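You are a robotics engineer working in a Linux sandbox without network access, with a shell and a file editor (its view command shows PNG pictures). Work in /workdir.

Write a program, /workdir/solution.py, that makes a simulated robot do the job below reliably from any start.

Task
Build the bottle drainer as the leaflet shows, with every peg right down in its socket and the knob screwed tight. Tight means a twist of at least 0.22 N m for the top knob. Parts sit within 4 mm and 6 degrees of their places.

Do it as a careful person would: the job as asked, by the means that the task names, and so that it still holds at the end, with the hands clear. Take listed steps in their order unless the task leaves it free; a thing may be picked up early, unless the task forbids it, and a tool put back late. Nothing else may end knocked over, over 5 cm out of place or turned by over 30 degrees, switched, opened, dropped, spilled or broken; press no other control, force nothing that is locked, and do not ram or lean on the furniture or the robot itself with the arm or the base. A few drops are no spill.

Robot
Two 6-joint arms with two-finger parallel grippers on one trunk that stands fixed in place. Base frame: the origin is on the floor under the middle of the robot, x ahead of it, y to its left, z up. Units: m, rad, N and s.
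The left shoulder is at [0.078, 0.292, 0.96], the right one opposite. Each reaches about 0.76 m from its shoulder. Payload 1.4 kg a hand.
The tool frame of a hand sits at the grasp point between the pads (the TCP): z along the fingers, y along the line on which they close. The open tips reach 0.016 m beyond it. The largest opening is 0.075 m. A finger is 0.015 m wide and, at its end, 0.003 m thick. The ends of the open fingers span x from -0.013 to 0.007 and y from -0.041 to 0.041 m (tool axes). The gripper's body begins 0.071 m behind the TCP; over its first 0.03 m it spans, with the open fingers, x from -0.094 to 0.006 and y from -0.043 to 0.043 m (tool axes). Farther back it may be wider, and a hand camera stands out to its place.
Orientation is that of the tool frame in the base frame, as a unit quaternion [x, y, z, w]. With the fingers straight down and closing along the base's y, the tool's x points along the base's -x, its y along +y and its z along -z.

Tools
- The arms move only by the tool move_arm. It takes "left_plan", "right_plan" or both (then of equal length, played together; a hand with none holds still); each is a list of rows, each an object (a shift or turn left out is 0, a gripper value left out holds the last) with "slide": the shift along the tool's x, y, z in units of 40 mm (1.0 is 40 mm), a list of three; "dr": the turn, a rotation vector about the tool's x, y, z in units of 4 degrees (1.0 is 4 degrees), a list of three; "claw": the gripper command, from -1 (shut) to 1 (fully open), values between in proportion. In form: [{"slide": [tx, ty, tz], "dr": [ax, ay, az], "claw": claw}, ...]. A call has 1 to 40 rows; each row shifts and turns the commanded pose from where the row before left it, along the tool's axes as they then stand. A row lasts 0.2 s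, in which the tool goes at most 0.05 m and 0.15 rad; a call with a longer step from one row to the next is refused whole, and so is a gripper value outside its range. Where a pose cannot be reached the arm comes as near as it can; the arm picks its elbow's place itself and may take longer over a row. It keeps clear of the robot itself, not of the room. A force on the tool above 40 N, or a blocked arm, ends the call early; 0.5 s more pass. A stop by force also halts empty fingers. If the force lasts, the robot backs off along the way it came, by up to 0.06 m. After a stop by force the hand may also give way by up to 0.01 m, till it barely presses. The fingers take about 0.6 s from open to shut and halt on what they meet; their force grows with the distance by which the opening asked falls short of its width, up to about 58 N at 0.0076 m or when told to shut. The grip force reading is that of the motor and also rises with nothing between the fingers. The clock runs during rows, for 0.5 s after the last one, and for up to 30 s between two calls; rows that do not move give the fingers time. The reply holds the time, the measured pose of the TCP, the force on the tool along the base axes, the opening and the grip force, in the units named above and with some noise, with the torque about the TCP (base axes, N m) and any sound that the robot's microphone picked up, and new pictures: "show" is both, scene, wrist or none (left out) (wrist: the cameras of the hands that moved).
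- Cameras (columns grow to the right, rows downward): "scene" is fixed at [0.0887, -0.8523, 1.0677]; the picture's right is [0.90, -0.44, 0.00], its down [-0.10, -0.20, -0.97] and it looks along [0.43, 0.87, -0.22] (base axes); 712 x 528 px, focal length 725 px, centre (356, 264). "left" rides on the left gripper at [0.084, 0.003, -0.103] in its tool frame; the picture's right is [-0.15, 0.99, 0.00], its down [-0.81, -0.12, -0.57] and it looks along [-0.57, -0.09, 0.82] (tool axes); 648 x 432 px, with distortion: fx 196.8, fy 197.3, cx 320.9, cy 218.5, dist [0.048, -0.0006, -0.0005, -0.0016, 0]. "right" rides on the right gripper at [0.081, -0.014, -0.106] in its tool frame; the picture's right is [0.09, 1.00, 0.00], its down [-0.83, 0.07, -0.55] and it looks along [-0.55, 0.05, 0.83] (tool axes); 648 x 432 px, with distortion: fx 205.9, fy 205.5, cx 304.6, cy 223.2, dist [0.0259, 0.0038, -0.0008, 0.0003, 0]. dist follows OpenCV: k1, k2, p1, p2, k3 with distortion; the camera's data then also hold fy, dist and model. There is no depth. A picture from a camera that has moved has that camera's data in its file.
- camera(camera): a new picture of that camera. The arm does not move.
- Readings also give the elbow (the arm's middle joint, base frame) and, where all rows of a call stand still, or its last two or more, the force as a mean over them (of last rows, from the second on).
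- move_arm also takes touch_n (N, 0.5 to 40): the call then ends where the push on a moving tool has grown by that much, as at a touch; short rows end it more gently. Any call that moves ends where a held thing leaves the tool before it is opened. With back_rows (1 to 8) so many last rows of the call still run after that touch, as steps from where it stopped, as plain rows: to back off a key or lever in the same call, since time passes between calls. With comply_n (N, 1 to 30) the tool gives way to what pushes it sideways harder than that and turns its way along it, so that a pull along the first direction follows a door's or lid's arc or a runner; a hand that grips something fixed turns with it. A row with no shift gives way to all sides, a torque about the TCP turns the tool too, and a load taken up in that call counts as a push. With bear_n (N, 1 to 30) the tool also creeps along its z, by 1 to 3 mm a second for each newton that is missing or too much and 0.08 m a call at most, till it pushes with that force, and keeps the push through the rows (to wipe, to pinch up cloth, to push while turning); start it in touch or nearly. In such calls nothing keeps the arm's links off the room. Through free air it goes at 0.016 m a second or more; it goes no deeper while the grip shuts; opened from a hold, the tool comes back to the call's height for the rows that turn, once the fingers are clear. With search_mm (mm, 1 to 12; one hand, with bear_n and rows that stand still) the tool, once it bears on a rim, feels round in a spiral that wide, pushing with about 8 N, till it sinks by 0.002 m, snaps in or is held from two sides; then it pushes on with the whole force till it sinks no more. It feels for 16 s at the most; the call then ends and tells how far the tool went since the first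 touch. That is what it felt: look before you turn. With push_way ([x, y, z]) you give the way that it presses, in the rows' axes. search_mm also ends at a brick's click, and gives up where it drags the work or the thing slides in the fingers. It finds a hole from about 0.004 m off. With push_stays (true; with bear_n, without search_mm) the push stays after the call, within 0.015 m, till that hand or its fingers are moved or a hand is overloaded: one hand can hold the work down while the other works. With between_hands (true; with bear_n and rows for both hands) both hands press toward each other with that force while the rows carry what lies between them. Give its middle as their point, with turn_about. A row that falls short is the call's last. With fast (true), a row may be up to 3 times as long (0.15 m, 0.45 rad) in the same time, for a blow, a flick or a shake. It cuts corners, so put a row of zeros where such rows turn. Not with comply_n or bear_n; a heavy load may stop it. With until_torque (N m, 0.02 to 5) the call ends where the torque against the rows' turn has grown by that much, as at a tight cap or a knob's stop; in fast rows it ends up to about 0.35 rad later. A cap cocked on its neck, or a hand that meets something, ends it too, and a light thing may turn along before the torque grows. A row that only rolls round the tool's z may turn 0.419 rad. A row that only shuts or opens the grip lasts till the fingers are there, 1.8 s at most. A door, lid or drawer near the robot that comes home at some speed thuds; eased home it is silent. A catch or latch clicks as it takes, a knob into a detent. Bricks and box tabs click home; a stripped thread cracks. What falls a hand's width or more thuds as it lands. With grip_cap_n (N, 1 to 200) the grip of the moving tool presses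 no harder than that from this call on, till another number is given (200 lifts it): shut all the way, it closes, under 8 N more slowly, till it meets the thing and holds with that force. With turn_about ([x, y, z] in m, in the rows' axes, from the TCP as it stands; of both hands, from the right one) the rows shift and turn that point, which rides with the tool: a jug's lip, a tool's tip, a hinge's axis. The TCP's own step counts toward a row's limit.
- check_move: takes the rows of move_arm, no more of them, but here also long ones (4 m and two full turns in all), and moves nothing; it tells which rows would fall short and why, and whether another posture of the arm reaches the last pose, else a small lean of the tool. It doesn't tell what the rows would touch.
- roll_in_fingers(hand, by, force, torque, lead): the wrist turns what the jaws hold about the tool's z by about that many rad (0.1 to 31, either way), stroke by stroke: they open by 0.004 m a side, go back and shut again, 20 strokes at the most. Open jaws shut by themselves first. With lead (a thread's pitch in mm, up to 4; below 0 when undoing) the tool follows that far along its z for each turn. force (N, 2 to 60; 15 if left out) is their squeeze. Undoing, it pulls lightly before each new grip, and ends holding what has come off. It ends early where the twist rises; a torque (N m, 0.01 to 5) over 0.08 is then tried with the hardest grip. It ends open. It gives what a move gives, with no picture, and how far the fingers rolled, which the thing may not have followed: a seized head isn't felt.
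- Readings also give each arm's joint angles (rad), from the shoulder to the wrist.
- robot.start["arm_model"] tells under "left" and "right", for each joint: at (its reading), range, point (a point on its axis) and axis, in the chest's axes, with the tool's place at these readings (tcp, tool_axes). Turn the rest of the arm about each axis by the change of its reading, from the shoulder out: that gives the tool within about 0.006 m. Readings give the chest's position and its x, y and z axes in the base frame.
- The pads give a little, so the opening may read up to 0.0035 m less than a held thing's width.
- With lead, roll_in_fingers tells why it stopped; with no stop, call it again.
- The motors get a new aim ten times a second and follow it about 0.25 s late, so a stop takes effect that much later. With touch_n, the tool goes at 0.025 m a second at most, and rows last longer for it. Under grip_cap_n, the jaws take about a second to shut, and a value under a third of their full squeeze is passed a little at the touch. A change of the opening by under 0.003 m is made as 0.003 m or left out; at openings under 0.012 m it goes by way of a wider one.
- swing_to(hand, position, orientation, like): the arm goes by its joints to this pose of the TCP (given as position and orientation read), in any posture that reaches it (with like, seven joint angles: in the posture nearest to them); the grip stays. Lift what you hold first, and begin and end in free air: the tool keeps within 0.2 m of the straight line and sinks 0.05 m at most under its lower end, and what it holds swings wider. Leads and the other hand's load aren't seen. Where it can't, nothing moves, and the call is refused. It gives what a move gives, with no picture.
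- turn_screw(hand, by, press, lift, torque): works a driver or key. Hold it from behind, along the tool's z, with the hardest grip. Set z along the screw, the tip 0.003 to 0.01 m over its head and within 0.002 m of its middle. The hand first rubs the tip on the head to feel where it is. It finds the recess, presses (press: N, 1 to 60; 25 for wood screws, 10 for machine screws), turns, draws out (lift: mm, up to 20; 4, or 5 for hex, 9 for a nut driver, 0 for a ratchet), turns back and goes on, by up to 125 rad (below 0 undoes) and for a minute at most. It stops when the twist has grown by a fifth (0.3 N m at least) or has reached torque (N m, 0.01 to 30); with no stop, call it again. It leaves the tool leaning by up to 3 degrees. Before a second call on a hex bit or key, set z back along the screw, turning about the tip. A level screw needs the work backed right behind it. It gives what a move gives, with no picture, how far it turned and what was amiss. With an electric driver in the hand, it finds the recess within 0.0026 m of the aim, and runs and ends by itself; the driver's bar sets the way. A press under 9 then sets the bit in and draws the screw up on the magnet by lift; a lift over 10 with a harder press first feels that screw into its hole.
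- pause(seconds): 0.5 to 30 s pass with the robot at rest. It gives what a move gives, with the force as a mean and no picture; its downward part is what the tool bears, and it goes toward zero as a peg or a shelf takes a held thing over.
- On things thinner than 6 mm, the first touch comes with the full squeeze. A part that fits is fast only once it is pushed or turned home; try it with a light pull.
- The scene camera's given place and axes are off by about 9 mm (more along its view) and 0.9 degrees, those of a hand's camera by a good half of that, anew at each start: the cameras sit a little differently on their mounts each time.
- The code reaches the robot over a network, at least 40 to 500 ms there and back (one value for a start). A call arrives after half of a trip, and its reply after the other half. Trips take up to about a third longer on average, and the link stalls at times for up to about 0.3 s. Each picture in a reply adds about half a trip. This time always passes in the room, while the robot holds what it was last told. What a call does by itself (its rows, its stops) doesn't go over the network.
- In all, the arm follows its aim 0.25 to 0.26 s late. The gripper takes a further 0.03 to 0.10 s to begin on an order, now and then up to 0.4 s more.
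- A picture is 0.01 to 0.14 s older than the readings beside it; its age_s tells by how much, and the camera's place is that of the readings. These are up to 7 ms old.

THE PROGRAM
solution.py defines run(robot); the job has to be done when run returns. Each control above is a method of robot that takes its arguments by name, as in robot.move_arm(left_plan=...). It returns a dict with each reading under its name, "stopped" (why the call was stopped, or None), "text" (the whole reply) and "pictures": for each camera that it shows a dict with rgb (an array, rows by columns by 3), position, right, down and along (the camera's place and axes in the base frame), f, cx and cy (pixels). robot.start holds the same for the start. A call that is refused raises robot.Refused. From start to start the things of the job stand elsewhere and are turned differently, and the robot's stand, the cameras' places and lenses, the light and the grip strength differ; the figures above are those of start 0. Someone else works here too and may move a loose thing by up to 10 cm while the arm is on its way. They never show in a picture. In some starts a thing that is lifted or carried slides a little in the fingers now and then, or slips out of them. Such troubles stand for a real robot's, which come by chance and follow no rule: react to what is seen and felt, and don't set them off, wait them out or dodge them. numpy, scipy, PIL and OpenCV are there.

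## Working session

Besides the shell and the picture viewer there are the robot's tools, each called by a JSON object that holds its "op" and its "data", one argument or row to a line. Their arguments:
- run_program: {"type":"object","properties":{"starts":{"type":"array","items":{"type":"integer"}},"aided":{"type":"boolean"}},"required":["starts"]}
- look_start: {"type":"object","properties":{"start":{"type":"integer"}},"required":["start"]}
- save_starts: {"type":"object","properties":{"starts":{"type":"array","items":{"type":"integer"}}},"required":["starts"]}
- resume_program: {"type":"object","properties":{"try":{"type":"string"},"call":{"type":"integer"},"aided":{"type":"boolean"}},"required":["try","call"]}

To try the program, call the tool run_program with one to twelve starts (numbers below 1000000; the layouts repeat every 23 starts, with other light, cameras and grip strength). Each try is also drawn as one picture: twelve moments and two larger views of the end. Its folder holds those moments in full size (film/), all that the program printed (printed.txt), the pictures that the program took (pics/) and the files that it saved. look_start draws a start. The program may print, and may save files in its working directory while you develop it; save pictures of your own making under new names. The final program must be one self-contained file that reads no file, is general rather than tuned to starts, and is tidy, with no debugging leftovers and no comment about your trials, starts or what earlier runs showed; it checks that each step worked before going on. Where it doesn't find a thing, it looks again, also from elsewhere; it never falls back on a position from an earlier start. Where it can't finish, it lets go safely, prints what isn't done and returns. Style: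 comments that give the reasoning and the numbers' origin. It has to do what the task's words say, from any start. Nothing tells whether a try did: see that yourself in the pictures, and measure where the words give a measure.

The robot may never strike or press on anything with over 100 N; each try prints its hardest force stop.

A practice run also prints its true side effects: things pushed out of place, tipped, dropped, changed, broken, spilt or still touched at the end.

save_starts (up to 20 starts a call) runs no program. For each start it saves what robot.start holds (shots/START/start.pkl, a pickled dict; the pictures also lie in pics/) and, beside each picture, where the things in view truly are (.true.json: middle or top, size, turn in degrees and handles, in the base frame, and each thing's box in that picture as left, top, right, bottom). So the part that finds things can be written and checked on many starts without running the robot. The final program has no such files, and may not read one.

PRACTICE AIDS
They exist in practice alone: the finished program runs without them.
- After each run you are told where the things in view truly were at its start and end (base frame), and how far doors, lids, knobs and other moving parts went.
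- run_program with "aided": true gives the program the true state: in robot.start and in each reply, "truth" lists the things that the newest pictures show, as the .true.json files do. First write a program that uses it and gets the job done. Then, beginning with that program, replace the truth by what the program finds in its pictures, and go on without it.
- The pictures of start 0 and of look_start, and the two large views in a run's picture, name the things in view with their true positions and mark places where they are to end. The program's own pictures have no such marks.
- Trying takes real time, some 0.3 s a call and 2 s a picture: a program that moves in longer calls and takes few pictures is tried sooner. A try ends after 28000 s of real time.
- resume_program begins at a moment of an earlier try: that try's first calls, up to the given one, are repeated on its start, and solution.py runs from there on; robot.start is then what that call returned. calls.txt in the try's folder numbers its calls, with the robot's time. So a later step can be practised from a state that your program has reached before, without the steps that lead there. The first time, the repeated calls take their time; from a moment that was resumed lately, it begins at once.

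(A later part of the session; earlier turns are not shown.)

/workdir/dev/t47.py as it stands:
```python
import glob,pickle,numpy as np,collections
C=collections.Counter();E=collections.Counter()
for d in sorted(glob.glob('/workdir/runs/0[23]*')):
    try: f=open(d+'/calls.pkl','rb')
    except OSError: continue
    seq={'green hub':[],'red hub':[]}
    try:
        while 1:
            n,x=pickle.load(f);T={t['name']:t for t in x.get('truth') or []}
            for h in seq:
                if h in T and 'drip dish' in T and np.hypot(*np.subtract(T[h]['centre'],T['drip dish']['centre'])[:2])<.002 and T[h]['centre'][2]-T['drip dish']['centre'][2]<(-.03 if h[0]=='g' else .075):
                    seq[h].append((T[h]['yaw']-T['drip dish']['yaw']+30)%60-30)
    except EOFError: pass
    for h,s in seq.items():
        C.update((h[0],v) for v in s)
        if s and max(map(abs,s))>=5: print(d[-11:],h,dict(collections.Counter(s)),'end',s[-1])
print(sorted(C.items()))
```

```bash
cd /workdir; cat src/30_parts.py src/55_bodies.py
```

```text
# ---------------------------------------------------------------- the drainer's parts
# Sizes are those of a set at scale 1, measured in close-up pictures; all parts of a set share one
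# scale, which the cameras find. Each part's origin is the middle of its foot, with z up.

STACK = 55 * MM         # height of a hub, and of the spacer
BOSS = 30 * MM          # top of the dish's boss, on which the stack rests
POST = 203 * MM         # tip of the post's threaded stud
HEX_TOP = 184 * MM      # where the post's taper ends and its full hexagon begins
RIM = 113.4 * MM        # radius of the dish's blue rim
SOCKET = 28 * MM        # depth of a hub's socket
RACK_TOP = 28 * MM
HEX = turn(30 * DEG * EZ)       # the hexagons have their flats on the x axis


def mm(*values):
    return np.array(values, float) * MM


def mouth(azimuth):
    """Pose of a socket's mouth on its hub; the sockets lean outward by 35 degrees."""
    return turn(azimuth * EZ) @ pose(rot(35 * DEG * EY), mm(41.45, 0, 33.4))


# The green sockets stand on the hexagon's flats, the red ones on its corners.
MOUTHS = {name: [mouth((first + 60 * k) * DEG) for k in range(6)]
          for name, first in (('green hub', 0), ('red hub', 30))}
RACK_HOLES = [shift(mm(x, y, 5)) for x in (-25, 25) for y in (-45, 0, 45)]


def dish_shape(keyed):
    """Until it is known which way the post's hexagon faces, the post counts as round."""
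    s = Shape()
    s.lathe(mm((0, 0), (98.1, 0), (98.1, 2)))
    s.torus(RIM, 30.9 * MM, 2.76 * MM)
    s.lathe(mm((21.4, 14.8), (21.4, 15.8), (19.8, 30), (0, 30)))
    r = 9.22 if keyed else 8.8
    s.lathe(mm((r, 32), (r, 184), (4.4, 193.6)), HEX, sides=6 if keyed else 0)
    s.lathe(mm((3.65, 194.6), (3.65, 202.7), (0, 202.7)))
    s.rod(*mm(97, 0, 14), r1=104 * MM)
    s.rod(*mm(20, 0, 30))
    s.rod(*mm(r, 0, 184), HEX, sides=6 if keyed else 12)
    s.rod(*mm(3.65, 184, 202.7))
    ring = s.ring(14)
    for a, b in zip(ring, np.roll(ring, 1, 0)):
        s.solid([r * u + z * EZ for u in (a, b) for r, z in mm((100, 14), (104, 14), (114, 28), (117, 28))])
    return s


def hub_shape(mouths):
    s = Shape()
    s.lathe(mm((32.7, 0), (32.7, 0.4), (0, 0.4)))
    s.lathe(mm((16.15, 2), (16.15, 54.9), (9.55, 54.9), (9.55, 0)), HEX, sides=6)
    s.rod(*mm(32.7, 0, 1))
    s.rod(*mm(16.15, 0, 54.9), HEX, sides=6)
    s.beads(mm(0, 0, 10), mm(0, 0, 45), 17 * MM)
    for T in mouths:
        s.lathe(mm((10.17, -36), (10.17, 0), (7.9, 0), (6.8, -2)), T)
        s.rod(*mm(10.17, -38, 0), T)
        s.beads(*apply(T, mm((0, 0, -32), (0, 0, -5))), 12 * MM)
    return s


def spacer_shape():
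    s = Shape()
    s.lathe(mm((9.5, 0), (16, 0), (16, 55.2), (9.5, 55.2), (9.5, 0)))
    s.rod(*mm(16, 0, 55.2))
    s.beads(mm(0, 0, 10), mm(0, 0, 45), 18 * MM)
    return s


def knob_shape():
    s = Shape(1.5 * MM)
    s.lathe(mm((0, 0), (12.6, 0), (12.6, 11.9)), tag=DARK)
    s.lathe(mm((12.6, 11.9), (17.5, 15.8), (17.5, 29.6), (12.3, 33.5), (0, 33.5)), tag=DARK)
    s.rod(*mm(12.6, 0, 13))
    s.rod(*mm(12.6, 11.9, 15.8), r1=17.5 * MM)
    s.rod(*mm(17.5, 15.8, 29.6))
    s.beads(mm(0, 0, 12), mm(0, 0, 22), 18 * MM)
    return s


def peg_shape():
    s = Shape(2 * MM)
    s.lathe(mm((0, 0), (5.15, 0), (6.5, 2.25), (6.5, 112.75), (5.15, 115), (0, 115)), tag=SMOOTH)
    s.rod(*mm(6.5, 1, 114))
    s.beads(mm(0, 0, 4), mm(0, 0, 111), 7.5 * MM)
    return s


def rack_shape():
    s = Shape(4 * MM)
    corners = mm((45, 65, 0), (-45, 65, 0), (-45, -65, 0), (45, -65, 0))
    faces, up = (EY, -EX, -EY, EX), RACK_TOP * EZ
    for k, (a, b) in enumerate(zip(corners, np.roll(corners, -1, 0))):
        s.line(a, b, faces[k], -EZ)
        s.line(a + up, b + up, faces[k], EZ)
        s.line(a, a + up, faces[k], faces[k - 1])
    s.box(corners[2], corners[0] + up)
    return s


SHAPES = {'dish': dish_shape(keyed=False), 'rack': rack_shape(),
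          **{name: hub_shape(mouths) for name, mouths in MOUTHS.items()},
          'spacer': spacer_shape(), 'knob': knob_shape(), 'peg': peg_shape()}
KEYED_DISH = dish_shape(keyed=True)
RODS = {'peg': mm(6.5, 115), 'spacer': mm(16, 55)}      # radius and length of the parts that topple easily


# ---------------------------------------------------------------- the hand
# In the tool's axes, from the gripper's description and its outline in the hand cameras.

OPEN = 0.075


def finger_outline(gap):
    """The edges of both fingers that stand out against the room."""
    s = Shape(1.5 * MM)
    for side in (-1, 1):
        def at(x, thickness, z):
            return mm(x, side * thickness, z) + side * gap / 2 * EY
        s.line(at(6.43, 2.29, 14.95), at(6.43, 7.16, -12.25), EX, side * EY, tag=DARK)
        s.line(at(6.43, 7.16, -12.25), at(6.43, 19.54, -42), EX, side * EY, tag=DARK)
        s.line(at(6.43, 0.5, 14.95), at(6.43, 1.8, 14.95), EX, EZ, tag=DARK)
        s.line(at(4.43, 0, 14.95), at(-7.02, 0, 14.95), -side * EY, 0.1 * EZ, tag=DARK)
        s.line(at(-7.02, 0, 14.95), at(-36.45, 0, -27), -side * EY, -0.1 * EX, tag=DARK)
    return s


@functools.lru_cache(None)
def hand_shape(gap_mm):
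    """The hand's solids, which block its camera's view, and beads that fill it."""
    s, half = Shape(), gap_mm / 2
    z, thickness, back = (15, -12, -27, -42, -52, -64), (2.3, 7.2, 13.4, 19.5, 23, 23), (-7, -26, -36.5, -58, -94, -94)
    for side in (-1, 1):
        for k in range(4):
            s.solid([mm(x, side * (half + u), z[i]) for i in (k, k + 1)
                     for x in (6.4, back[i]) for u in (0, thickness[i])])
        for level in (13, 8, 2, -5, -13, -23, -34, -46, -58):
            r = max(2, np.interp(-level, np.negative(z), thickness) / 2 + 0.5)
            rear = np.interp(-level, np.negative(z), back)
            y = side * (half + r - 0.7)
            s.beads(mm(6.4 - 0.7 * r, y, level), mm(rear + 0.7 * r, y, level), r * MM, 6 * MM)
    width = max(48, half + 24)
    s.box(mm(-94, -width, -80), mm(6.4, width, -52))
    s.box(mm(-80, -36, -200), mm(-8, 36, -80))
    for x in (-10, -33, -56, -79):
        s.beads(mm(x, -36, -76), mm(x, 36, -76), 19 * MM)
    s.beads(mm(-44, 0, -105), mm(-44, 0, -166), 35 * MM)
    return s


# ---------------------------------------------------------------- what the belief describes
# Each body has pose(), and motion(): how that pose depends on the belief, as seven rows (shift at
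# the base's origin, turn, change of scale about that origin).

class Table:
    """The table's top; it also keeps the scale that all parts share."""

    name = 'table'

    def __init__(self, belief):
        # First guesses only (a usual table, parts of nominal size); the pictures give both.
        self.belief, self.at, self.scale_at = belief, belief.add([0.025], 0.72), belief.add([0.05], 1.0)

    @property
    def height(self):
        return self.belief.x[self.at][0]

    @property
    def scale(self):
        return self.belief.x[self.scale_at][0]

    def pose(self):
        return shift(self.height * EZ)

    def motion(self):
        M = np.zeros((7, len(self.belief.x)))
        M[2, self.at] = 1
        return M


def spread(across, along, tilt, yaw):
    """Standard deviations of a pose: mm across and along z, degrees of tilt and about z."""
    return np.r_[mm(across, across, along), np.array([tilt, tilt, yaw]) * DEG]


class Thing:
    """A part that stands on the table, sits on another part or is held by a hand: its parent."""

    halo = 0.5 * MM

    def __init__(self, table, name):
        self.table, self.belief, self.name, self.shape = table, table.belief, name, SHAPES[name]
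        self.at, self.parent, self.local = self.belief.add(np.zeros(6)), None, np.eye(4)
        self.lost = False       # a picture has shown that it isn't where it is believed to be
        self.fell_at = None     # where it was when it fell, if it has fallen

    def put(self, parent, local, sigma, pivot=None):
        self.parent, self.local = parent, local
        self.belief.forget(self.at)
        self.loosen(sigma, pivot)

    def loosen(self, sigma, pivot=None):
        """Adds doubt, in the parent's axes; the turns are about the pivot, or about its own foot."""
        arm = np.zeros(3) if pivot is None else pivot - self.in_parent()[:3, 3]
        self.belief.loosen(self.at, adjoint(shift(arm)) * sigma)

    def fall(self):
        """Gives it up for lost. Where it was thought to lie tells less than where it first fell."""
        self.fell_at, self.parent = self.fell_at if self.lying else self.middle, None

    def flip(self):
        """Takes the other end of a lying rod to be its foot."""
        length = RODS[self.name][1] * (self.table.scale if self.parent is self.table else 1)
        self.put(self.parent, self.in_parent() @ pose(rot(np.pi * EY), length * EZ), spread(2, 2, 1, 2))

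    @property
    def middle(self):
        return apply(self.pose(), self.shape.balls[:, :3].mean(0))

    @property
    def lying(self):
        return self.base is self.table and self.parent.name in ('table', 'dish') and self.local[2, 2] < 0.9

    def face(self, yaw, sigma):
        """Sets its turn about the parent's z anew."""
        self.local = pose(rot(yaw * EZ), self.local[:3, 3])
        self.belief.forget(self.at.stop - 1)
        self.loosen(np.r_[np.zeros(5), sigma])

    def pass_to(self, parent):
        """Gives it a new parent where it is, keeping what is known of its pose."""
        T, before = self.pose(), self.motion()
        self.parent, self.local = parent, rigid(inv(parent.pose()) @ T)
        self.belief.x[self.at] = 0
        after = self.motion()
        own, after[:, self.at] = after[:6, self.at].copy(), 0
        A, P = np.linalg.solve(own, (before - after)[:6]), self.belief.P
        P[self.at] = A @ P
        P[:, self.at] = P @ A.T

    @property
    def base(self):
        """The table or the hand that bears it in the end; None while it isn't found."""
        return self.parent.base if isinstance(self.parent, Thing) else self.parent

    def rides_on(self, other):
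        return self is other or isinstance(self.parent, Thing) and self.parent.rides_on(other)

    def in_parent(self):
        x = self.belief.x[self.at]
        return pose(rot(x[3:]) @ self.local[:3, :3], self.local[:3, 3] + x[:3])

    def pose(self):
        T = self.parent.pose() @ self.in_parent()
        return T if isinstance(self.parent, Thing) else T @ zoom(self.table.scale)

    def motion(self):
        M, foot = self.parent.motion(), self.pose()[:3, 3]
        M[:6, self.at] = adjoint(pose(rigid(self.parent.pose())[:3, :3], foot))
        if not isinstance(self.parent, Thing):
            M[:, self.table.scale_at.start] = np.r_[-foot, 0, 0, 0, 1] / self.table.scale
        return M


class Hand:
    """Where a hand truly is: its motors' angles plus the errors that the pictures reveal.

    The sizes of these errors are calibrated against the hand cameras, over the whole workspace.
    """

    FLEX = np.array([0, 0.86, 0.4, 5.5, 14, 0]) * 1e-3      # rad per N m of the arm's own weight
    PLAY = np.array([2.4, 0.7, 0.2, 0.3, 0.7, 0.8]) * 1e-3  # rad that a link trails its motor
    WOBBLE = np.array([0.8, 1.0, 1.0, 1.8, 1.8, 1.8]) * 1e-3    # what is left, changing with the posture
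    MOST = 0.15     # rad: the amendment grows as the elbow straightens, and is cut short at this size
    halo = 1.5 * MM

    def __init__(self, belief, side):
        self.belief, self.side = belief, side
        self.offsets, self.wobble = belief.add([0.035, 0.008, 0.009, 0.045, 0.022, 0.04]), belief.add(self.WOBBLE)
        # The readings are amended as if the arm's base stood elsewhere, such that in spite of the
        # joints' offsets the TCP is about right while the hand points down.
        self.footing = belief.add([0.002, 0.003, 0.002, 0.004, 0.007, 0.005], [0, 0, 0, 0, -0.021, 0])
        for part, joint, lever in ((0, 2, 0.24), (0, 3, 0.24), (2, 3, -0.044), (5, 0, -side), (5, 4, 0.33 * side)):
            belief.tie(self.footing.start + part, self.offsets.start + joint, lever)
        self.motors, self.drive, self.gap = np.zeros(6), np.zeros(6), OPEN
        self.sag, self.known = np.zeros(6), (None, None, None)

    def moved(self, motors, drive, torques=0.0):
        """Takes new motor angles, the way (-1 to 1) in which each leans on its link, and what it exerts."""
        keep = 0.97 * np.exp(-np.abs(motors - self.motors).sum() / 0.8)
        self.belief.forget(self.wobble, keep)
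        self.belief.loosen(self.wobble, np.diag(self.WOBBLE) * np.sqrt(1 - keep ** 2))
        self.motors, self.drive, self.sag = motors, drive, self.flex(motors, torques)

    def loosen(self):
        self.belief.loosen(self.wobble, np.diag(6 * self.WOBBLE))

    def flex(self, q, torques):
        return self.FLEX * (weight_torques(self.side, frames(self.side, q)) - torques)

    @property
    def shape(self):
        return hand_shape(int(round(self.gap / MM)))

    def amendment(self, motors):
        """The joints' step that stands in for the displaced base, the share of it that is made, and its map."""
        F, at = frames(self.side, motors), shift(shoulder(self.side))
        footing, inverse = self.belief.x[self.footing], damped_inverse(jacobian(self.side, F))
        move = (at @ nudge(footing) @ inv(at) @ F[6] - F[6])[..., :3, 3:]
        step = (inverse[..., :3] @ move)[..., 0] + inverse[..., 3:] @ footing[3:]
        return step, np.minimum(1, self.MOST / np.abs(step).max(-1, keepdims=True)), inverse

    def motors_for(self, q, rounds=8):
        """The motors' angles that give this true posture, sag and play apart."""
        motors = bare = q - self.belief.x[self.offsets] - self.belief.x[self.wobble]
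        for _ in range(rounds):
            step, share, _ = self.amendment(np.nan_to_num(motors))
            motors = bare - share * step
        return motors

    def posture(self):
        """The links' true angles and poses."""
        x = self.belief.x
        bare = self.motors + x[self.offsets] + x[self.wobble] + self.sag - self.PLAY * self.drive
        key = bare.tobytes() + x[self.footing].tobytes()
        if self.known[0] != key:
            step, share, _ = self.amendment(self.motors)
            self.known = key, bare + share * step, frames(self.side, bare + share * step)
        return self.known[1:]

    @property
    def q(self):
        return self.posture()[0]

    def pose(self, link=6):
        return self.posture()[1][link]

    def solve(self, T):
        return ik(self.side, T)

    def leeway(self, q):
        return np.minimum(leeway(self.motors_for(q - self.sag, 2)), leeway(q) + 0.02)

    def motion(self):
        step, share, inverse = self.amendment(self.motors)
        rate, k = inverse @ adjoint(shift(shoulder(self.side) - self.pose()[:3, 3])), np.abs(step).argmax()
        M = np.zeros((7, len(self.belief.x)))
        M[:6, self.offsets] = M[:6, self.wobble] = screws(self.side, self.posture()[1])
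        M[:6, self.footing] = M[:6, self.offsets] @ (share * (rate - (share < 1) * np.outer(step / step[k], rate[k])))
        return M


class Limb:
    """A shape that rides on a link of an arm."""

    halo = 0.0

    def __init__(self, hand, link, shape):
        self.hand, self.link, self.shape, self.motion = hand, link, shape, hand.motion

    def pose(self):
        return self.hand.pose(self.link)


class Camera:
    """A hand's camera; it sits some millimetres (most along its view) and half a degree off its stated place."""

    def __init__(self, hand, picture):
        self.hand, self.at = hand, hand.belief.add(spread(3.5, 6, 0.35, 0.35))
        axes = Rotation.from_matrix(np.array([picture[k] for k in ('right', 'down', 'along')]).T)
        self.mount = inv(fk(hand.side, hand.motors)) @ pose(axes.as_matrix(), picture['position'])
        # Its housing, a cube of 24 mm behind the lens, and the bar that carries it from the gripper's motor.
        root, housing = mm(-14, 0, -110), apply(self.mount, mm(0, 0, -12))
        corners = np.array(list(itertools.product((-1, 1), repeat=3))) @ self.mount[:3, :3].T
        self.shape = Shape()
        self.shape.solid(housing + 16 * MM * corners)
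        self.shape.solid([p + mm(0, y, z) for p in (root, housing) for y in (-9, 9) for z in (-9, 9)])
        self.shape.beads(root, housing, 9 * MM)
        for corner in housing + 7 * MM * corners:
            self.shape.beads(corner, corner, 9 * MM)

    def pose(self):
        return self.hand.pose() @ self.mount @ nudge(self.hand.belief.x[self.at])

    def motion(self):
        M = self.hand.motion()
        M[:6, self.at] = adjoint(self.pose())
        return M

    def calibrate(self, views):
        """Finds how it sits from the open fingers' outline, starting from several distances to them."""
        belief, fingers = self.hand.belief, [Limb(self.hand, 6, finger_outline(OPEN))]
        prior, results = belief.save(), []
        for k, along in enumerate(np.arange(-20, 21, 2) * MM):
            belief.restore(prior)
            belief.x[self.at] = np.r_[along * EZ, 0, 0, 0]
            Fit(belief, views[k % len(views)], fingers, [])
            belief.P = prior[1].copy()
            results.append((np.mean([Fit(belief, view, fingers, [], 0).score for view in views]), belief.save()))
        log(1, '   fingers', [round(t[0], 2) for t in results])
        belief.restore(max(results, key=lambda result: result[0])[1])
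```

```bash
cd /workdir; cat src/60_scene.py
```

```text
# ---------------------------------------------------------------- finding and following things

WORK_REACH = 0.82       # no part farther than this from both shoulders can be taken
STANDING = spread(60, 0.15, 0.05, 12)       # on the table, anywhere near
IN_RACK = spread(0.3, 0.3, 0.5, 0)
SLID = np.r_[mm(4, 0.3, 4), np.array([1.5, 8, 1.5]) * DEG]      # between the pads, in the tool's axes
GRIPPED = np.r_[mm(0.5, 0.5, 0.3), np.array([0.6, 2, 0.6]) * DEG]


def colour_masks(view, grey):
    """Which pixels have which material's colour, judged against the grey of the table.

    Taking ratios to the table removes the camera's colour cast and the strength of the light.
    """
    r, g, b = np.moveaxis(np.log((view.smooth + 10) / (grey + 10)), 2, 0)
    light, warm = (r + g + b) / 3, r - b
    plain = (np.abs(warm) < 0.3) & (np.abs(r - g) < 0.2) & (np.abs(b - g) < 0.25)
    wood = (warm > 0.22) & (r - g > 0.03) & (r - g < 0.6) & (g - b > 0.1)
    return {'red hub': r - g > 0.65, 'green hub': (g - r > 0.22) & (g - b > 0.12),
            'dish': plain & (light > 0.35), 'knob': plain & (light < -0.45),
            'rack': wood & (light > -1.0), 'peg': wood & (light > -0.4), 'spacer': wood & (light > -0.5),
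            'table': plain & (np.abs(warm) < 0.18) & (light > -0.7) & (light < 0.3)}


def templates(thing):
    """The ways a thing may stand, each with points inside it and points on the table around it."""
    name, ring = thing.name, Shape.ring(12)
    if name == 'dish':
        return [(T, np.vstack([0.05 * ring, 0.095 * ring]) + 0.02 * EZ, 0.14 * ring + 0.02 * EZ)
                for T in hinge(2, heading(thing.local) + np.array([0, -20, 20] if thing.parent else [0]) * DEG)]
    if name == 'rack':
        top = np.array([mm(x, y, 28) for x in (0, -36, 36) for y in (0, -56, -28, 28, 56)])
        around = np.clip(ring * 0.12, mm(-62, -82, 0), mm(62, 82, 0)) + 0.014 * EZ
        return [(T, apply(T, top), apply(T, around)) for T in hinge(2, np.arange(0, 360, 15) * DEG)]
    core = SHAPES[name].balls[:, :3]
    if name in MOUTHS:
        return [(T, apply(T, core), 0.07 * ring + 0.02 * EZ) for T in hinge(2, np.arange(0, 60, 15) * DEG)]
    core = np.vstack([core, *(p + 0.009 * ring[::3] for p in core)])
    return [(np.eye(4), core, 0.034 * ring + 0.015 * EZ)]


def enough(thing):
    """The share of its edges that a thing shows at the least; a hub's own faces differ little in shade."""
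    return 0.34 if thing.name in MOUTHS else 0.47


class Scene:
    """The things of the job and where they are believed to be."""

    def __init__(self):
        self.belief = Belief()
        self.table = Table(self.belief)
        names = ['dish', 'green hub', 'red hub', 'spacer', 'knob'] + ['rack'] * 2 + ['peg'] * 12
        self.things = [Thing(self.table, name) for name in names]
        self.dish, self.green, self.red, self.spacer, self.knob = self.things[:5]
        self.racks, self.pegs = self.things[5:7], self.things[7:]
        for k, peg in enumerate(self.pegs):
            peg.put(self.racks[k // 6], RACK_HOLES[k % 6], IN_RACK)
        self.cameras, self.surveyed = [], False
        x, y = np.mgrid[0.17:0.88:0.006, -0.72:0.72:0.006].reshape(2, -1)
        self.cells = np.c_[x, y, 0 * x][np.hypot(x - 0.06, np.abs(y) - 0.3) < WORK_REACH]

    def known(self):
        return [t for t in self.things if t.base]

    def standing(self):
        return [t for t in self.things if t.parent is self.table]

    def save(self):
        return self.belief.save(), [(t.parent, t.local, t.lost) for t in self.things]

    def restore(self, saved):
        self.belief.restore(saved[0])
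        for thing, state in zip(self.things, saved[1]):
            thing.parent, thing.local, thing.lost = state

    def located(self, thing):
        return thing.base is not None and not self.root(thing).lost

    def group(self, thing):
        return [t for t in self.things if t.rides_on(thing)]

    def hiders(self, view):
        """All that can block a camera's view."""
        other = next(c for c in self.cameras if c is not view.camera)
        limbs = [Limb(other.hand, k, shape) for k, shape in [*LINKS.items(), (6, other.shape)]]
        return [view.camera.hand, other.hand, *limbs, *self.known()]

    def fit(self, view, things, span=35):
        return Fit(self.belief, view, things, self.hiders(view), span)

    def in_view(self, view, things):
        if not things:
            return []
        return [t for t, seen in zip(things, Outline(view, things, self.hiders(view)).seen) if seen > 3]

    def follow(self, view):
        """Corrects the belief by a picture, and notes in the view how well each thing shows in it."""
        things, before = self.in_view(view, self.known()), self.belief.save()
        view.report = {}
        while things:
            fit = self.fit(view, things)
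            view.report.update(zip(things, zip(fit.hits, fit.seen, fit.whole)))
            # What isn't where it should be must not pull the rest off.
            there = [t for t in things if self.support(view, t) > 0.3 and self.support(view, self.root(t)) > 0.33]
            if len(there) == len(things) and fit.score > 0.4:
                break
            self.belief.restore(before)
            things = there if len(there) < len(things) else []
        view.fitted, after, left_out = things, self.belief.save(), [t for t in view.report if t not in things]
        if things and left_out:     # they were judged by a fit that went wrong, so they are judged again
            fit = self.fit(view, left_out, 0)
            view.report.update(zip(left_out, zip(fit.hits, fit.seen, fit.whole)))
            self.belief.restore(after)

    def second_try(self, view, before, things, loosen):
        """Fits a view again from an earlier belief with more doubt; keeps that if these things fit much better."""
        def merit():
            hits, seen, _ = sum((view.report[t] for t in things if t in view.fitted), np.zeros(3))
            return np.array([hits, hits / max(seen, 4)])

        first, notes, to_beat = self.belief.save(), (view.report, view.fitted), 1.08 * merit() + [3, 0]
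        self.belief.restore(before)
        loosen()
        self.follow(view)
        better = all(merit() > to_beat) or merit()[0] > 1.5 * to_beat[0] + 50
        log(1, '   second try', len(things), better, merit(), to_beat)
        if not better:
            self.belief.restore(first)
            view.report, view.fitted = notes

    def likeliest(self, view, thing, choices, put, span):
        """Puts a thing in each of several ways, and keeps the one that fits the picture best."""
        before, results = self.save(), []
        for choice in choices:
            put(choice)
            fit = self.fit(view, self.group(thing), span)
            results.append((fit.hits.sum() - 0.3 * fit.seen.sum(), self.save(), fit))
            self.restore(before)
        log(1, '   likeliest', thing.name, [round(t[0]) for t in results])
        _, after, fit = max(results, key=lambda result: result[0])
        self.restore(after)
        return fit

    def find_tip(self, view, peg):
        """Finds how far a peg that is held over a hub has pivoted between the pads.

        The edge of its tip is easily mistaken for the socket's, so this goes by where the wood's
        colour gives way to green, to red or to the dark of the hole.
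        """
        pivots = np.arange(-14, 14, 0.4) * DEG
        T = inv(view.camera.pose()) @ peg.parent.pose() @ hinge(1, pivots) @ peg.in_parent()
        tips = np.c_[5 * MM * unit(inv(T)[:, :3, 3] * [1, 1, 0]), np.ones(len(T))]
        colour = np.log(sample(view.smooth, view.project((T @ tips[..., None])[:, :3, 0])) + 10)
        r, g, b = (colour - np.median(colour[:12], axis=0)).T
        wood = (r - g > -0.2) & (r - g < 0.35) & (r + g + b > -3)
        pivot = pivots[np.cumsum(wood - 0.5).argmax()]
        log(1, '   tip', round(pivot / DEG, 1))
        if abs(pivot) > 1.5 * DEG and pivot < pivots[-1]:
            peg.put(peg.parent, turn(pivot * EY) @ peg.in_parent(), GRIPPED, pivot=np.zeros(3))

    @staticmethod
    def root(thing):
        return Scene.root(thing.parent) if isinstance(thing.parent, Thing) else thing

    def tally(self, view, thing):
        return np.sum([view.report.get(t, (0, 0, 0)) for t in self.group(thing)], axis=0)

    def support(self, view, thing):
        """The share of a thing's expected edges, and of those of what it bears, that the view has."""
        hits, seen, _ = self.tally(view, thing)
        return hits / max(seen, 4)

    def shows(self, view, thing, least=None):
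        """True if the view shows the thing where it is believed to be, False if not, None if it can't tell."""
        _, seen, whole = self.tally(view, thing)
        if seen < 12 or seen < min(0.4 * whole, 80):
            return None
        return bool(self.support(view, thing) > (least or enough(thing)))

    def update(self, view):
        """Follows the known things in a picture and searches it for those that are missing."""
        standing = self.standing()
        for thing in standing:
            thing.loosen(spread(0.2, 0, 0, 0.1))       # so that an early error doesn't stay for good
        before = self.belief.save()
        self.follow(view)
        found, expected, _ = sum((self.tally(view, t) for t in standing), np.zeros(3))
        if found < 0.55 * expected:
            self.second_try(view, before, self.things, view.camera.hand.loosen)
        for thing in standing:
            if self.shows(view, thing) is not None:
                thing.lost = not self.shows(view, thing, 0.3)
        self.search(view, [t for t in self.things if not t.parent and t.name != 'peg'
                           or t in standing and (t.lost or self.shows(view, t) is False)])

    def unexplained(self, view, skip):
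        """Colour masks of the picture, and a mask of what no hand and no known thing covers."""
        to_camera = inv(view.camera.pose())
        px = np.mgrid[0:view.size[0]:3, 0:view.size[1]:3].T + 1.0
        rays = np.dstack([(px - view.centre) / view.f, np.ones(px.shape[:2])])
        solids = merge(h.shape.placed(to_camera @ h.pose(), 3 * MM) for h in self.hiders(view) if h not in skip)
        free = ~hidden(2 * rays.reshape(-1, 3), solids).reshape(px.shape[:2])
        free = cv2.resize(free.astype(np.uint8), tuple(view.size), interpolation=cv2.INTER_NEAREST) & view.valid
        cells = self.cells[::7]
        cells = cells[(np.abs(cells[:, 0] - 0.55) < 0.22) & (np.abs(cells[:, 1]) < 0.55)]
        px = view.project(apply(to_camera @ self.table.pose(), cells))
        px = px[sample(free, px) > 0]
        grey = np.median(sample(view.smooth, px) if len(px) > 20 else view.smooth.reshape(-1, 3), axis=0)
        return colour_masks(view, grey), free

    def candidates(self, view, name, masks, free, ways):
        """The poses at which the colours suggest such a thing: a few at each of the likeliest places."""
        to_camera = inv(view.camera.pose()) @ self.table.pose()
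        layers = (np.dstack([masks[name], masks['table'], free]) & free[..., None]).astype(np.float32)

        def share(cells, points):
            return sample(layers, view.project(apply(to_camera, cells[:, None] + points))).mean(1).T

        scores = np.zeros((len(ways), len(self.cells)))
        for score, (_, core, around) in zip(scores, ways):
            i = share(self.cells, core[::len(core) // 4])[0] > 0.35
            (inner, _, shown), (outer, table, open_) = share(self.cells[i], core), share(self.cells[i], around)
            score[i] = inner / np.maximum(shown, 0.7) - outer / np.maximum(open_, 0.3) - (table < 0.15)
        for _ in range(4):
            near = norm(self.cells - self.cells[scores.max(0).argmax()]) < norm(ways[0][2]).min()
            local = scores * near
            for k in np.argsort(-local.max(1))[:6]:
                if local[k].max() > max(0.4, local.max() - 0.25):
                    yield local[k].max(), shift(self.cells[local[k].argmax()]) @ ways[k][0]
            scores[:, near] = 0

    def find(self, view, thing, masks, free):
        """Searches a picture for a thing by its colour, and accepts it if its outline fits there too."""
        group, before, best = self.group(thing), self.save(), None
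        for colour, T in self.candidates(view, thing.name, masks, free, templates(thing)):
            thing.put(self.table, T, STANDING)
            fit = self.fit(view, group, span=12 if thing is self.dish else 8)
            merit = fit.score + 0.2 * colour
            shown = fit.seen.sum() > max(10, 0.65 * Outline(view, group, []).seen.sum(), 0.35 * fit.whole.sum())
            log(2, '   cand', thing.name, T[:2, 3], round(colour, 2), round(fit.score, 2), fit.seen.sum().round(), shown)
            if shown and fit.score > enough(thing) + 0.07 and (best is None or merit > best[0]):
                best = merit, self.save(), fit
            self.restore(before)
        if best:
            _, after, fit = best
            self.restore(after)
            thing.lost = False
            view.report.update(zip(group, zip(fit.hits, fit.seen, fit.whole)))
            log(1, '   found', thing.name, thing.pose()[:2, 3], round(fit.score, 2))
        return bool(best)

    def search(self, view, wanted):
        """Looks for these things in a picture, the large ones first."""
        wanted, masks = sorted(wanted, key=lambda t: list(SHAPES).index(t.name)), None
        for thing in list(wanted):
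            masks = masks or self.unexplained(view, [t for t in self.things if self.root(t) in wanted])
            if self.find(view, thing, *masks):
                wanted.remove(thing)
                masks = None

    def ridges(self, view):
        """A function that tells, for rows of points along rods, how far this view speaks for or against each.

        A wooden rod is a pale ridge whose colour differs in the same way from that on both its sides.
        """
        masks, free = self.unexplained(view, [self.dish, *self.racks])
        colour, to_camera = np.log(view.smooth + 10), inv(view.camera.pose())
        layers = np.dstack([masks['peg'] | masks['dish'], free]).astype(np.float32)

        def rate(points, radius):
            X = apply(to_camera, points)
            beside = (radius + 5 * MM) * unit(np.cross(X[:, :1], X[:, -1:]))
            px = view.project(X)
            a, b = (sample(colour, px) - sample(colour, view.project(X + way * beside)) for way in (-1, 1))
            pale, shown = np.moveaxis(sample(layers, px), 2, 0)
            return shown * (pale * np.maximum((a * b).sum(2), 0) / (norm(a) * norm(b) + 0.015) - 0.4)
        return rate

    def find_fallen(self, view, thing, ratings, around):
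        """Finds a rod that may lie or lean in any way: draws poses, and draws again around the best of them."""
        radius, length = RODS[thing.name] * self.table.scale
        stations = np.r_[-0.6, 0.6, np.linspace(-0.45, 0.45, 7)][:, None] * length
        weights = np.r_[-1, -1, np.ones(7)] / 5        # so that one clear view of it gives 1
        solids, n = merge(t.shape.placed(t.pose()) for t in self.known()), 10000
        best, floor = np.zeros((0, 2, 3)), self.table.height
        for _ in range(12):
            far, high, steep = DICE.uniform(size=(3, n, 1))
            middle = np.c_[around[:2] + 0.13 * far * DICE.normal(size=(n, 2)), floor + radius + 0.2 * high ** 6]
            fresh = np.stack([middle, DICE.normal(size=(n, 3)) * np.c_[np.ones((n, 2)), 5 * steep ** 5]], axis=1)
            near = np.repeat(best, 60, axis=0)
            near += DICE.normal(size=near.shape) * DICE.uniform(size=(len(near), 1, 1)) ** 2 * [[0.02], [0.25]]
            rods = np.vstack([best, near, fresh])
            rods[:, 1] = unit(rods[:, 1])
            points = rods[:, :1] + stations * rods[:, 1:]
            score = sum(rate(points, radius) for rate in ratings) @ weights
            top = np.argsort(-score)[:3000]
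            inner = points[top, 2:]
            room = np.minimum(gaps(np.pad(inner, ((0, 0), (0, 0), (0, 1))), solids, 0.02), inner[..., 2] - floor)
            top = top[room.min(1) > radius - 3 * MM][:150]
            best = rods[top]
        log(1, '   fallen', len(ratings), score[top[0]].round(2), best[0, 0], best[0, 1])
        if score[top[0]] < 1.9:
            return
        before, (middle, axis) = self.save(), best[0]
        axis = axis * np.sign(axis[2])
        R = rot(np.arctan2(axis[1], axis[0]) * EZ) @ rot(angle(EZ, axis) * EY)
        thing.put(self.table, pose(R, middle - axis * length / 2 - floor * EZ), spread(3, 3, 4, 4), middle - floor * EZ)
        fit = self.fit(view, [thing], 6)
        log(1, '   fallen fit', round(fit.score, 2), round(fit.seen.sum()), thing.middle, thing.pose()[:3, 2])
        if fit.score < 0.6 or fit.seen.sum() < 25:
            self.restore(before)
        elif norm((middle - self.dish.pose()[:3, 3])[:2]) < RIM * self.table.scale:
            thing.pass_to(self.dish)
```

```bash
cd /workdir/dev; export OMP_NUM_THREADS=1; time python t47.py; cat lib.py; cat dbg.py; cat build.py; cat x10.py
```

```text
/021_start0 green hub {0.0: 48, 1.0: 7, 2.0: 6, -1.0: 75, -2.0: 2, -3.0: 1, 7.0: 151, 6.0: 72} end 7.0
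/021_start1 green hub {1.0: 38, 0.0: 166, 2.0: 3, -1.0: 248, -5.0: 47, 6.0: 5, 8.0: 2, 7.0: 29} end -1.0
021_start10 green hub {-1.0: 24, 0.0: 60, 1.0: 26, -2.0: 69, -3.0: 1, -7.0: 52, -6.0: 41} end -6.0
021_start16 green hub {-1.0: 16, -2.0: 9, 0.0: 51, 1.0: 24, 2.0: 1, 7.0: 2, 5.0: 1, 3.0: 27, 4.0: 25, -6.0: 11, -7.0: 11, 6.0: 4} end 6.0
021_start18 green hub {0.0: 71, -1.0: 2, 1.0: 18, 2.0: 2, 3.0: 1, -3.0: 73, -2.0: 1, -6.0: 17, -5.0: 40, -4.0: 261} end -3.0
/021_start6 green hub {0.0: 53, -1.0: 41, 1.0: 18, 2.0: 1, 3.0: 1, 5.0: 4, -2.0: 1, -3.0: 48, -4.0: 8} end -3.0
/021_start7 green hub {4.0: 17, 3.0: 32, 0.0: 35, 1.0: 20, 7.0: 99, 2.0: 72, -6.0: 32, -4.0: 1} end 7.0
/024_start1 green hub {0.0: 163, 1.0: 41, -1.0: 39, -5.0: 9, -7.0: 58, -6.0: 73, -4.0: 188, -3.0: 74, -2.0: 10, 4.0: 5, 7.0: 131, 6.0: 2, 3.0: 3, 2.0: 6, 5.0: 1, 8.0: 2} end -3.0
024_start16 green hub {-1.0: 145, 0.0: 98, 1.0: 407, -2.0: 1, 7.0: 163, 8.0: 42, 9.0: 1, 3.0: 2, -6.0: 30, -7.0: 22, -4.0: 1, -5.0: 5, 2.0: 3, 6.0: 6, 5.0: 3, 4.0: 1, -3.0: 1} end 1.0
/024_start7 green hub {-2.0: 51, -3.0: 4, -4.0: 3, -1.0: 76, 1.0: 14, 2.0: 6, 0.0: 94, -6.0: 10, -7.0: 38, -5.0: 1, 7.0: 196, 6.0: 67, 5.0: 4} end 7.0
/024_start8 green hub {1.0: 58, 0.0: 129, 2.0: 28, -1.0: 32, -6.0: 30, -7.0: 227, -5.0: 26, -3.0: 2, 4.0: 3, 7.0: 84, 6.0: 8, 5.0: 3, 8.0: 71, 9.0: 7, 3.0: 2, -4.0: 4, -8.0: 4} end -7.0
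025_start12 green hub {0.0: 52, 1.0: 25, -1.0: 4, -2.0: 6, -5.0: 27, -4.0: 21, -3.0: 24, -6.0: 137, -7.0: 432} end -7.0
025_start13 green hub {0.0: 655, 1.0: 21, -1.0: 35, -2.0: 3, 3.0: 6, 5.0: 2, 4.0: 1, 2.0: 1} end 0.0
026_start10 red hub {5.0: 26, 4.0: 272, 3.0: 65} end 3.0
026_start38 green hub {0.0: 105, -1.0: 330, 1.0: 6, 2.0: 4, -2.0: 238, -3.0: 7, -4.0: 23, -5.0: 2} end -1.0
026_start39 green hub {-1.0: 139, 0.0: 476, 2.0: 32, 1.0: 25, -5.0: 3, -4.0: 2, -3.0: 1, -2.0: 29} end 0.0
031_start41 green hub {0.0: 40, -1.0: 87, 1.0: 1, -2.0: 45, -3.0: 24, -6.0: 3, -5.0: 444, -4.0: 1} end -5.0
031_start47 green hub {-1.0: 537, 0.0: 31, 2.0: 26, 3.0: 1, -7.0: 17, -4.0: 2, -3.0: 1, -2.0: 80} end -1.0
032_start55 green hub {0.0: 59, 1.0: 76, -4.0: 45, -3.0: 453, -1.0: 11, 2.0: 2, -5.0: 2, -2.0: 3} end -3.0
032_start67 red hub {0.0: 187, 7.0: 203, 6.0: 50} end 6.0
033_start73 green hub {0.0: 32, -1.0: 31, 2.0: 55, 1.0: 27, 3.0: 4, -2.0: 27, -3.0: 1, -4.0: 106, -7.0: 2, -6.0: 2, -5.0: 337} end -4.0
[(('g', -8.0), 4), (('g', -7.0), 859), (('g', -6.0), 386), (('g', -5.0), 943), (('g', -4.0), 932), (('g', -3.0), 3824), (('g', -2.0), 5279), (('g', -1.0), 8374), (('g', 0.0), 16045), (('g', 1.0), 4833), (('g', 2.0), 2046), (('g', 3.0), 237), (('g', 4.0), 68), (('g', 5.0), 18), (('g', 6.0), 164), (('g', 7.0), 855), (('g', 8.0), 117), (('g', 9.0), 8), (('r', -3.0), 5), (('r', -2.0), 796), (('r', -1.0), 4231), (('r', 0.0), 13166), (('r', 1.0), 4003), (('r', 2.0), 509), (('r', 3.0), 897), (('r', 4.0), 887), (('r', 5.0), 26), (('r', 6.0), 50), (('r', 7.0), 203)]
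import glob,sys,pickle,json,time
for f in sorted(glob.glob('/workdir/src/[0-9]*.py')): exec(compile(open(f).read(),f,'exec'))
from ld import *
np.set_printoptions(suppress=True,linewidth=200,precision=3)
def truth(s):
    th={}
    for s2 in (s%23,s%23+23):
      for f in glob.glob(f'/workdir/shots/{s2}/pics/000_*.true.json'):
        for t in json.load(open(f))['things']: th.setdefault((t['name'],tuple(np.round(t['centre'][:2],3))),t)
      if len(th)>=16: break
    return list(th.values())
def layout(s):
    T=truth(s);d=[t for t in T if 'dish' in t['name']][0];sc=(d['size'][0]+d['size'][2])/.435;zt=d['foot_top_z'][0]
    L={}
    for t in T:
        n={'drip dish':'dish','wooden spacer':'spacer','top knob':'knob'}.get(t['name'],t['name'])
        if n in SHAPES: L[n]=pose(rot(EZ*t['yaw']*DEG),t['centre'][:2]+[zt])
    Q=np.array([t['centre'] for t in T if 'drainer peg' in t['name']])
    for sg in(1,-1):
        q=Q[Q[:,1]*sg>0][:,:2]
        u,s_,vt=np.linalg.svd(q-q.mean(0));L['rack%d'%sg]=pose(rot(EZ*np.arctan2(vt[1,1],vt[1,0])),[*q.mean(0),zt])
    return L,sc,zt
exec(open('/workdir/dev/dbg.py').read())
def truth(s):
    th={}
    for f in glob.glob(f'/workdir/shots/{s}/pics/000_*.true.json'):
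        for t in json.load(open(f))['things']: th[(t['name'],tuple(t['centre']))]=t
    return list(th.values())
def rundir(r): return glob.glob('/workdir/runs/'+r.replace('_','_start'))[0]
def state(r,name): return loads(open(sorted(glob.glob(rundir(r)+f'/s_{name}*.bin'))[0],'rb').read())
def picture(r,n):
    F=sorted(glob.glob(rundir(r)+'/pics/*.png'),key=lambda f:int(f.split('/')[-1].split('_')[0]));f=F[n+2 if any('scene' in f for f in F[:3]) else n-1];p=json.load(open(f[:-3]+'json'));p['rgb']=cv2.imread(f)[:,:,::-1];return p

def records(r,name):
    f=open(rundir(r)+'/'+name+'.pkl','rb');L=[]
    try:
        while 1: L.append(pickle.load(f))
    except EOFError: return L

class End(BaseException): pass
class Replay:
    "gives the recorded replies of a run from a call on (the run must have begun at call 0)"
    class Refused(Exception): pass
    def __init__(s,r,call,last=10**6):
        s.r,s.C,s.i,s.last=r,records(r,'calls'),call,last;DBG.update(save=False,states=False,calls=call)
        DBG['shots']=sum(n=='camera' for n,_ in s.C[:call+1]);DBG['n']=DBG['shots']+10*(call>20)
    def __getattr__(s,n):
        if n.startswith('__'): raise AttributeError(n)
        def call(**kw):
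            s.i+=1
            if s.i>=min(len(s.C),s.last) or s.C[s.i][0]!=n: raise End(s.i,n)
            x=dict(s.C[s.i][1]);DBG['calls']=s.i
            if x.get('truth'): DBG['truth']=x['truth']
            if n=='camera': DBG['shots']+=1;x['pictures']={kw['camera']:picture(s.r,DBG['shots'])}
            return x
        return call
def replay(r,call,last=10**6):
    c=state(r,'%03d'%call);R=Replay(r,call,last)
    for a in c.arms: a.robot=R
    return c
# development only: printing and overlays
import pickle, time, sys, traceback, zlib, base64
np.set_printoptions(suppress=True, linewidth=200, precision=3)
DBG = dict(shots=0, level=0, n=0, calls=0, t=0, truth=[], file=None, save=True, states=True)
def log(level, *a):
    if DBG['file']: print(*a, file=DBG['file'], flush=True)
    if level <= DBG['level']: print(*a)
def overlay(scene, view, k=1.5, text=''):
    im = cv2.resize((255*(view.rgb/255.)**.8).astype(np.uint8), None, fx=k, fy=k, interpolation=cv2.INTER_CUBIC)
    if scene.known():
        o = Outline(view, scene.known(), scene.hiders(view))
        if len(o.px):
            tr = Fit.match(*view.edges_near(o.px, o.normal, o.dark, 2), np.zeros(len(o.px)), .9)[1]
            keep = np.diff(np.r_[0, np.cumsum(o.weight)//1]) > 0
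            for p, t in zip(o.px[keep], tr[keep]):
                q = ((p+.5)*k-.5)*8
                cv2.circle(im, (int(q[0]), int(q[1])), 5, (0, 255, 255) if t > .35 else (255, 0, 255), -1, cv2.LINE_AA, 3)
    im = np.ascontiguousarray(im[::-1, ::-1])
    cv2.putText(im, str(text), (5, 25), 0, 0.7, (255, 255, 0), 2)
    return im
class Pick(pickle.Pickler):
    def persistent_id(s, o):
        if isinstance(o, Spy): return 'robot'
        if isinstance(o, Shape):
            for k, v in [*SHAPES.items(), ('keyed', KEYED_DISH)]:
                if v is o: return 'shape:' + k
        if isinstance(o, type) and o.__module__ == Shape.__module__: return 'class:' + o.__name__
def dumps(o):
    import io; f = io.BytesIO(); Pick(f, 2).dump(o); return zlib.compress(f.getvalue(), 1)
def loads(b, robot=None):
    import io
    class Un(pickle.Unpickler):
        def persistent_load(s, i):
            if i == 'robot': return robot
            k, n = i.split(':')
            return globals()[n] if k == 'class' else {**SHAPES, 'keyed': KEYED_DISH}[n]
    return Un(io.BytesIO(zlib.decompress(b))).load()
def trace(crew, arm, view, T0):
    S = crew.scene; DBG['n'] += 1; E = inv(T0) @ arm.hand.pose()
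    who = '<'.join(f.name for f in traceback.extract_stack()[-2:-6:-1] if f.name not in ('look', 'run', '<module>', '_run_code'))
    rep = ' '.join('%s%s %.2f/%d' % (t.name[:3], '!' * t.lost, S.support(view, t), S.tally(view, t)[1]) for t in S.things if t in view.report and (t.name != 'peg' or t.parent not in S.racks))
    log(1, 'P%d c%d t%.0f' % (DBG['n'], DBG['calls'], DBG['t']), arm.name, who, (E[:3, 3]*1e3).round(1), rep, 'z %.4f s %.3f' % (S.table.height, S.table.scale))
    for t in S.things:
        if t.parent is arm.hand: log(1, '   in hand', (t.in_parent()[:3, 3]*1e3).round(1), t.in_parent()[:3, 2], 'x', (S.belief.x[t.at]*1e3).round(1), 'gap', arm.hand.gap)
    if DBG['save']:
        with open('views.pkl', 'ab') as f: pickle.dump(dict(n=DBG['n'], shot=view.shot, arm=arm.name, state=[(a.hand.motors, a.hand.drive, a.hand.gap) for a in crew.arms], T=view.camera.pose(), who=who), f)
        cv2.imwrite('o%03d.jpg' % DBG['n'], overlay(S, view, 1.5, '%d %s %s' % (DBG['n'], arm.name[0], who))[..., ::-1], [1, 85])
def keep(crew, name):
    if DBG['states']: open('s_%s_c%d.bin' % (name, DBG['calls']), 'wb').write(dumps(crew))
_view_init = View.__init__
def _init(s, picture, camera):
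    _view_init(s, picture, camera); s.shot = DBG['shots']
View.__init__ = _init
class Spy:
    def __init__(s, robot):
        s.r = robot; s.start = robot.start; s.Refused = robot.Refused; DBG['file'] = open('dbg.txt', 'w'); DBG['truth'] = robot.start.get('truth', [])
        with open('calls.pkl', 'wb') as f: pickle.dump(('start', {**s.start, 'pictures': {c: {k: v for k, v in p.items() if k != 'rgb'} for c, p in (s.start.get('pictures') or {}).items()}}), f)
    def __getattr__(s, n):
        def call(**kw):
            DBG['calls'] += 1
            r = getattr(s.r, n)(**kw); DBG['t'] = r.get('time', DBG['t'])
            if n != 'camera': DBG['last'] = r
            else: DBG['shots'] += 1
            with open('calls.pkl', 'ab') as f: pickle.dump((n, {**r, 'pictures': {c: {k: v for k, v in p.items() if k != 'rgb'} for c, p in (r.get('pictures') or {}).items()}}), f)
            if r.get('truth'): DBG['truth'] = r['truth']
            odd = [l for l in r['text'].split('\n') if l and not l.startswith(('time', 'left', 'right', 'chest', 'stops so far'))]
            if odd and n != 'camera': log(1, '   >>', n, DBG['calls'], odd)
            return r
        return call
NAMES = {'drip dish': 'dish', 'wooden spacer': 'spacer', 'top knob': 'knob', 'drainer peg': 'peg', 'peg block': 'rack'}
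def compare(crew, level=1):
    out = []
    for t in DBG['truth']:
        n = NAMES.get(t['name'], t['name']); c = [x for x in crew.scene.known() if x.name == n]
        if not c: continue
        mid = lambda x: apply(x.pose(), EZ * {'peg': .0575, 'dish': .1015, 'knob': .017, 'rack': .014}.get(n, .0275))
        x = min(c, key=lambda x: norm(mid(x) - t['centre']))
        if n == 'peg' and x.parent in crew.scene.racks and norm(mid(x) - t['centre']) < .012: continue
        out.append('%s %s' % (n[:3], ((mid(x) - t['centre']) * 1e3).round(1)) + (' %.1f' % wrap(np.arctan2(*x.pose()[1::-1, 0]) / DEG - t.get('yaw', 0), 60) if n in ('dish', *MOUTHS) else ''))
    log(level, '   vs truth', '; '.join(out))
# build.py final | build.py dev [experiment.py] [state.bin]
import sys,glob,re,base64
src=''.join(open(f).read().rstrip('\n')+'\n\n\n' for f in sorted(glob.glob('/workdir/src/[0-9]*.py'))).rstrip('\n')+'\n'
if sys.argv[1]=='final':
    src=''.join(l for l in src.splitlines(True) if not re.match(r'\s*(log|trace|keep|compare)\(',l) and not l.rstrip().endswith('# dev'))
else:
    src+='\n\n'+open('/workdir/dev/dbg.py').read()
    if len(sys.argv)>3: src+='\nSTATE=base64.b64decode(%r)\n'%base64.b64encode(open(sys.argv[3],'rb').read())
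    if len(sys.argv)>2: src+='\n\n'+open(sys.argv[2]).read()
compile(src,'solution.py','exec')
open('/workdir/solution.py','w').write(src)
print(len(src.splitlines()),'lines')
def run(robot):
    c=loads(STATE,Spy(robot));S=c.scene
    def drop(arm,t):
        log(1,'DROP',t.name,t.middle);arm.jaws(arm.hand.gap+5*MM);arm.bear(0);t.fall();arm.way_out=LIFTS[-1]@arm.hand.pose();c.back_off(arm)
    for k,how in enumerate(('lift','lift','mid','seat','lift','spacer','knob')):
      try:
        free=[s for s in c.sockets[S.green] if not s.part]
        if how in ('spacer','knob'):
            t=getattr(S,how);(o,)=c.options([t],[c.stack[t]])
            if not o.arm: continue
            c.take(o.arm,t,o.grip);c.lift(o.arm,t);drop(o.arm,t);continue
        things=[t for t in c.loose('peg') if t.parent is S.racks[k%2]]
        o=min(c.options(things,free),key=lambda o:o.cost);c.take(o.arm,o.thing,o.grip);c.lift(o.arm,o.thing)
        if how!='lift':
            arm,thing,seat=o.arm,o.thing,o.seat
            space = Space(c.scene, arm, c.opening(thing.name), [thing], alone=True)
            way=WAYS[seat.costs(space, inv(thing.in_parent())[None])[0].argmin()]-WAYS[0]
            path=Space(S,arm).route(arm.hand.solve(seat.hand(thing,30*MM,way)))
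            arm.play(path[:len(path)//3] if how=='mid' else path)
        drop(o.arm,o.thing)
      except Trouble as e: log(0,'trouble',e);c.recover()
    keep(c,'dropped')
    for t in S.things:
        if t.fell_at is not None:
            p=np.r_[t.fell_at[:2],c.table.height]
            for aside in (0,40):
                with contextlib.suppress(Trouble): c.look_at(c.nearest(p)[0],p,0.26,20*DEG,aside*DEG);keep(c,'v%d'%DBG['shots'])
real	0m2.418s
user	0m2.175s
sys	0m0.177s
```

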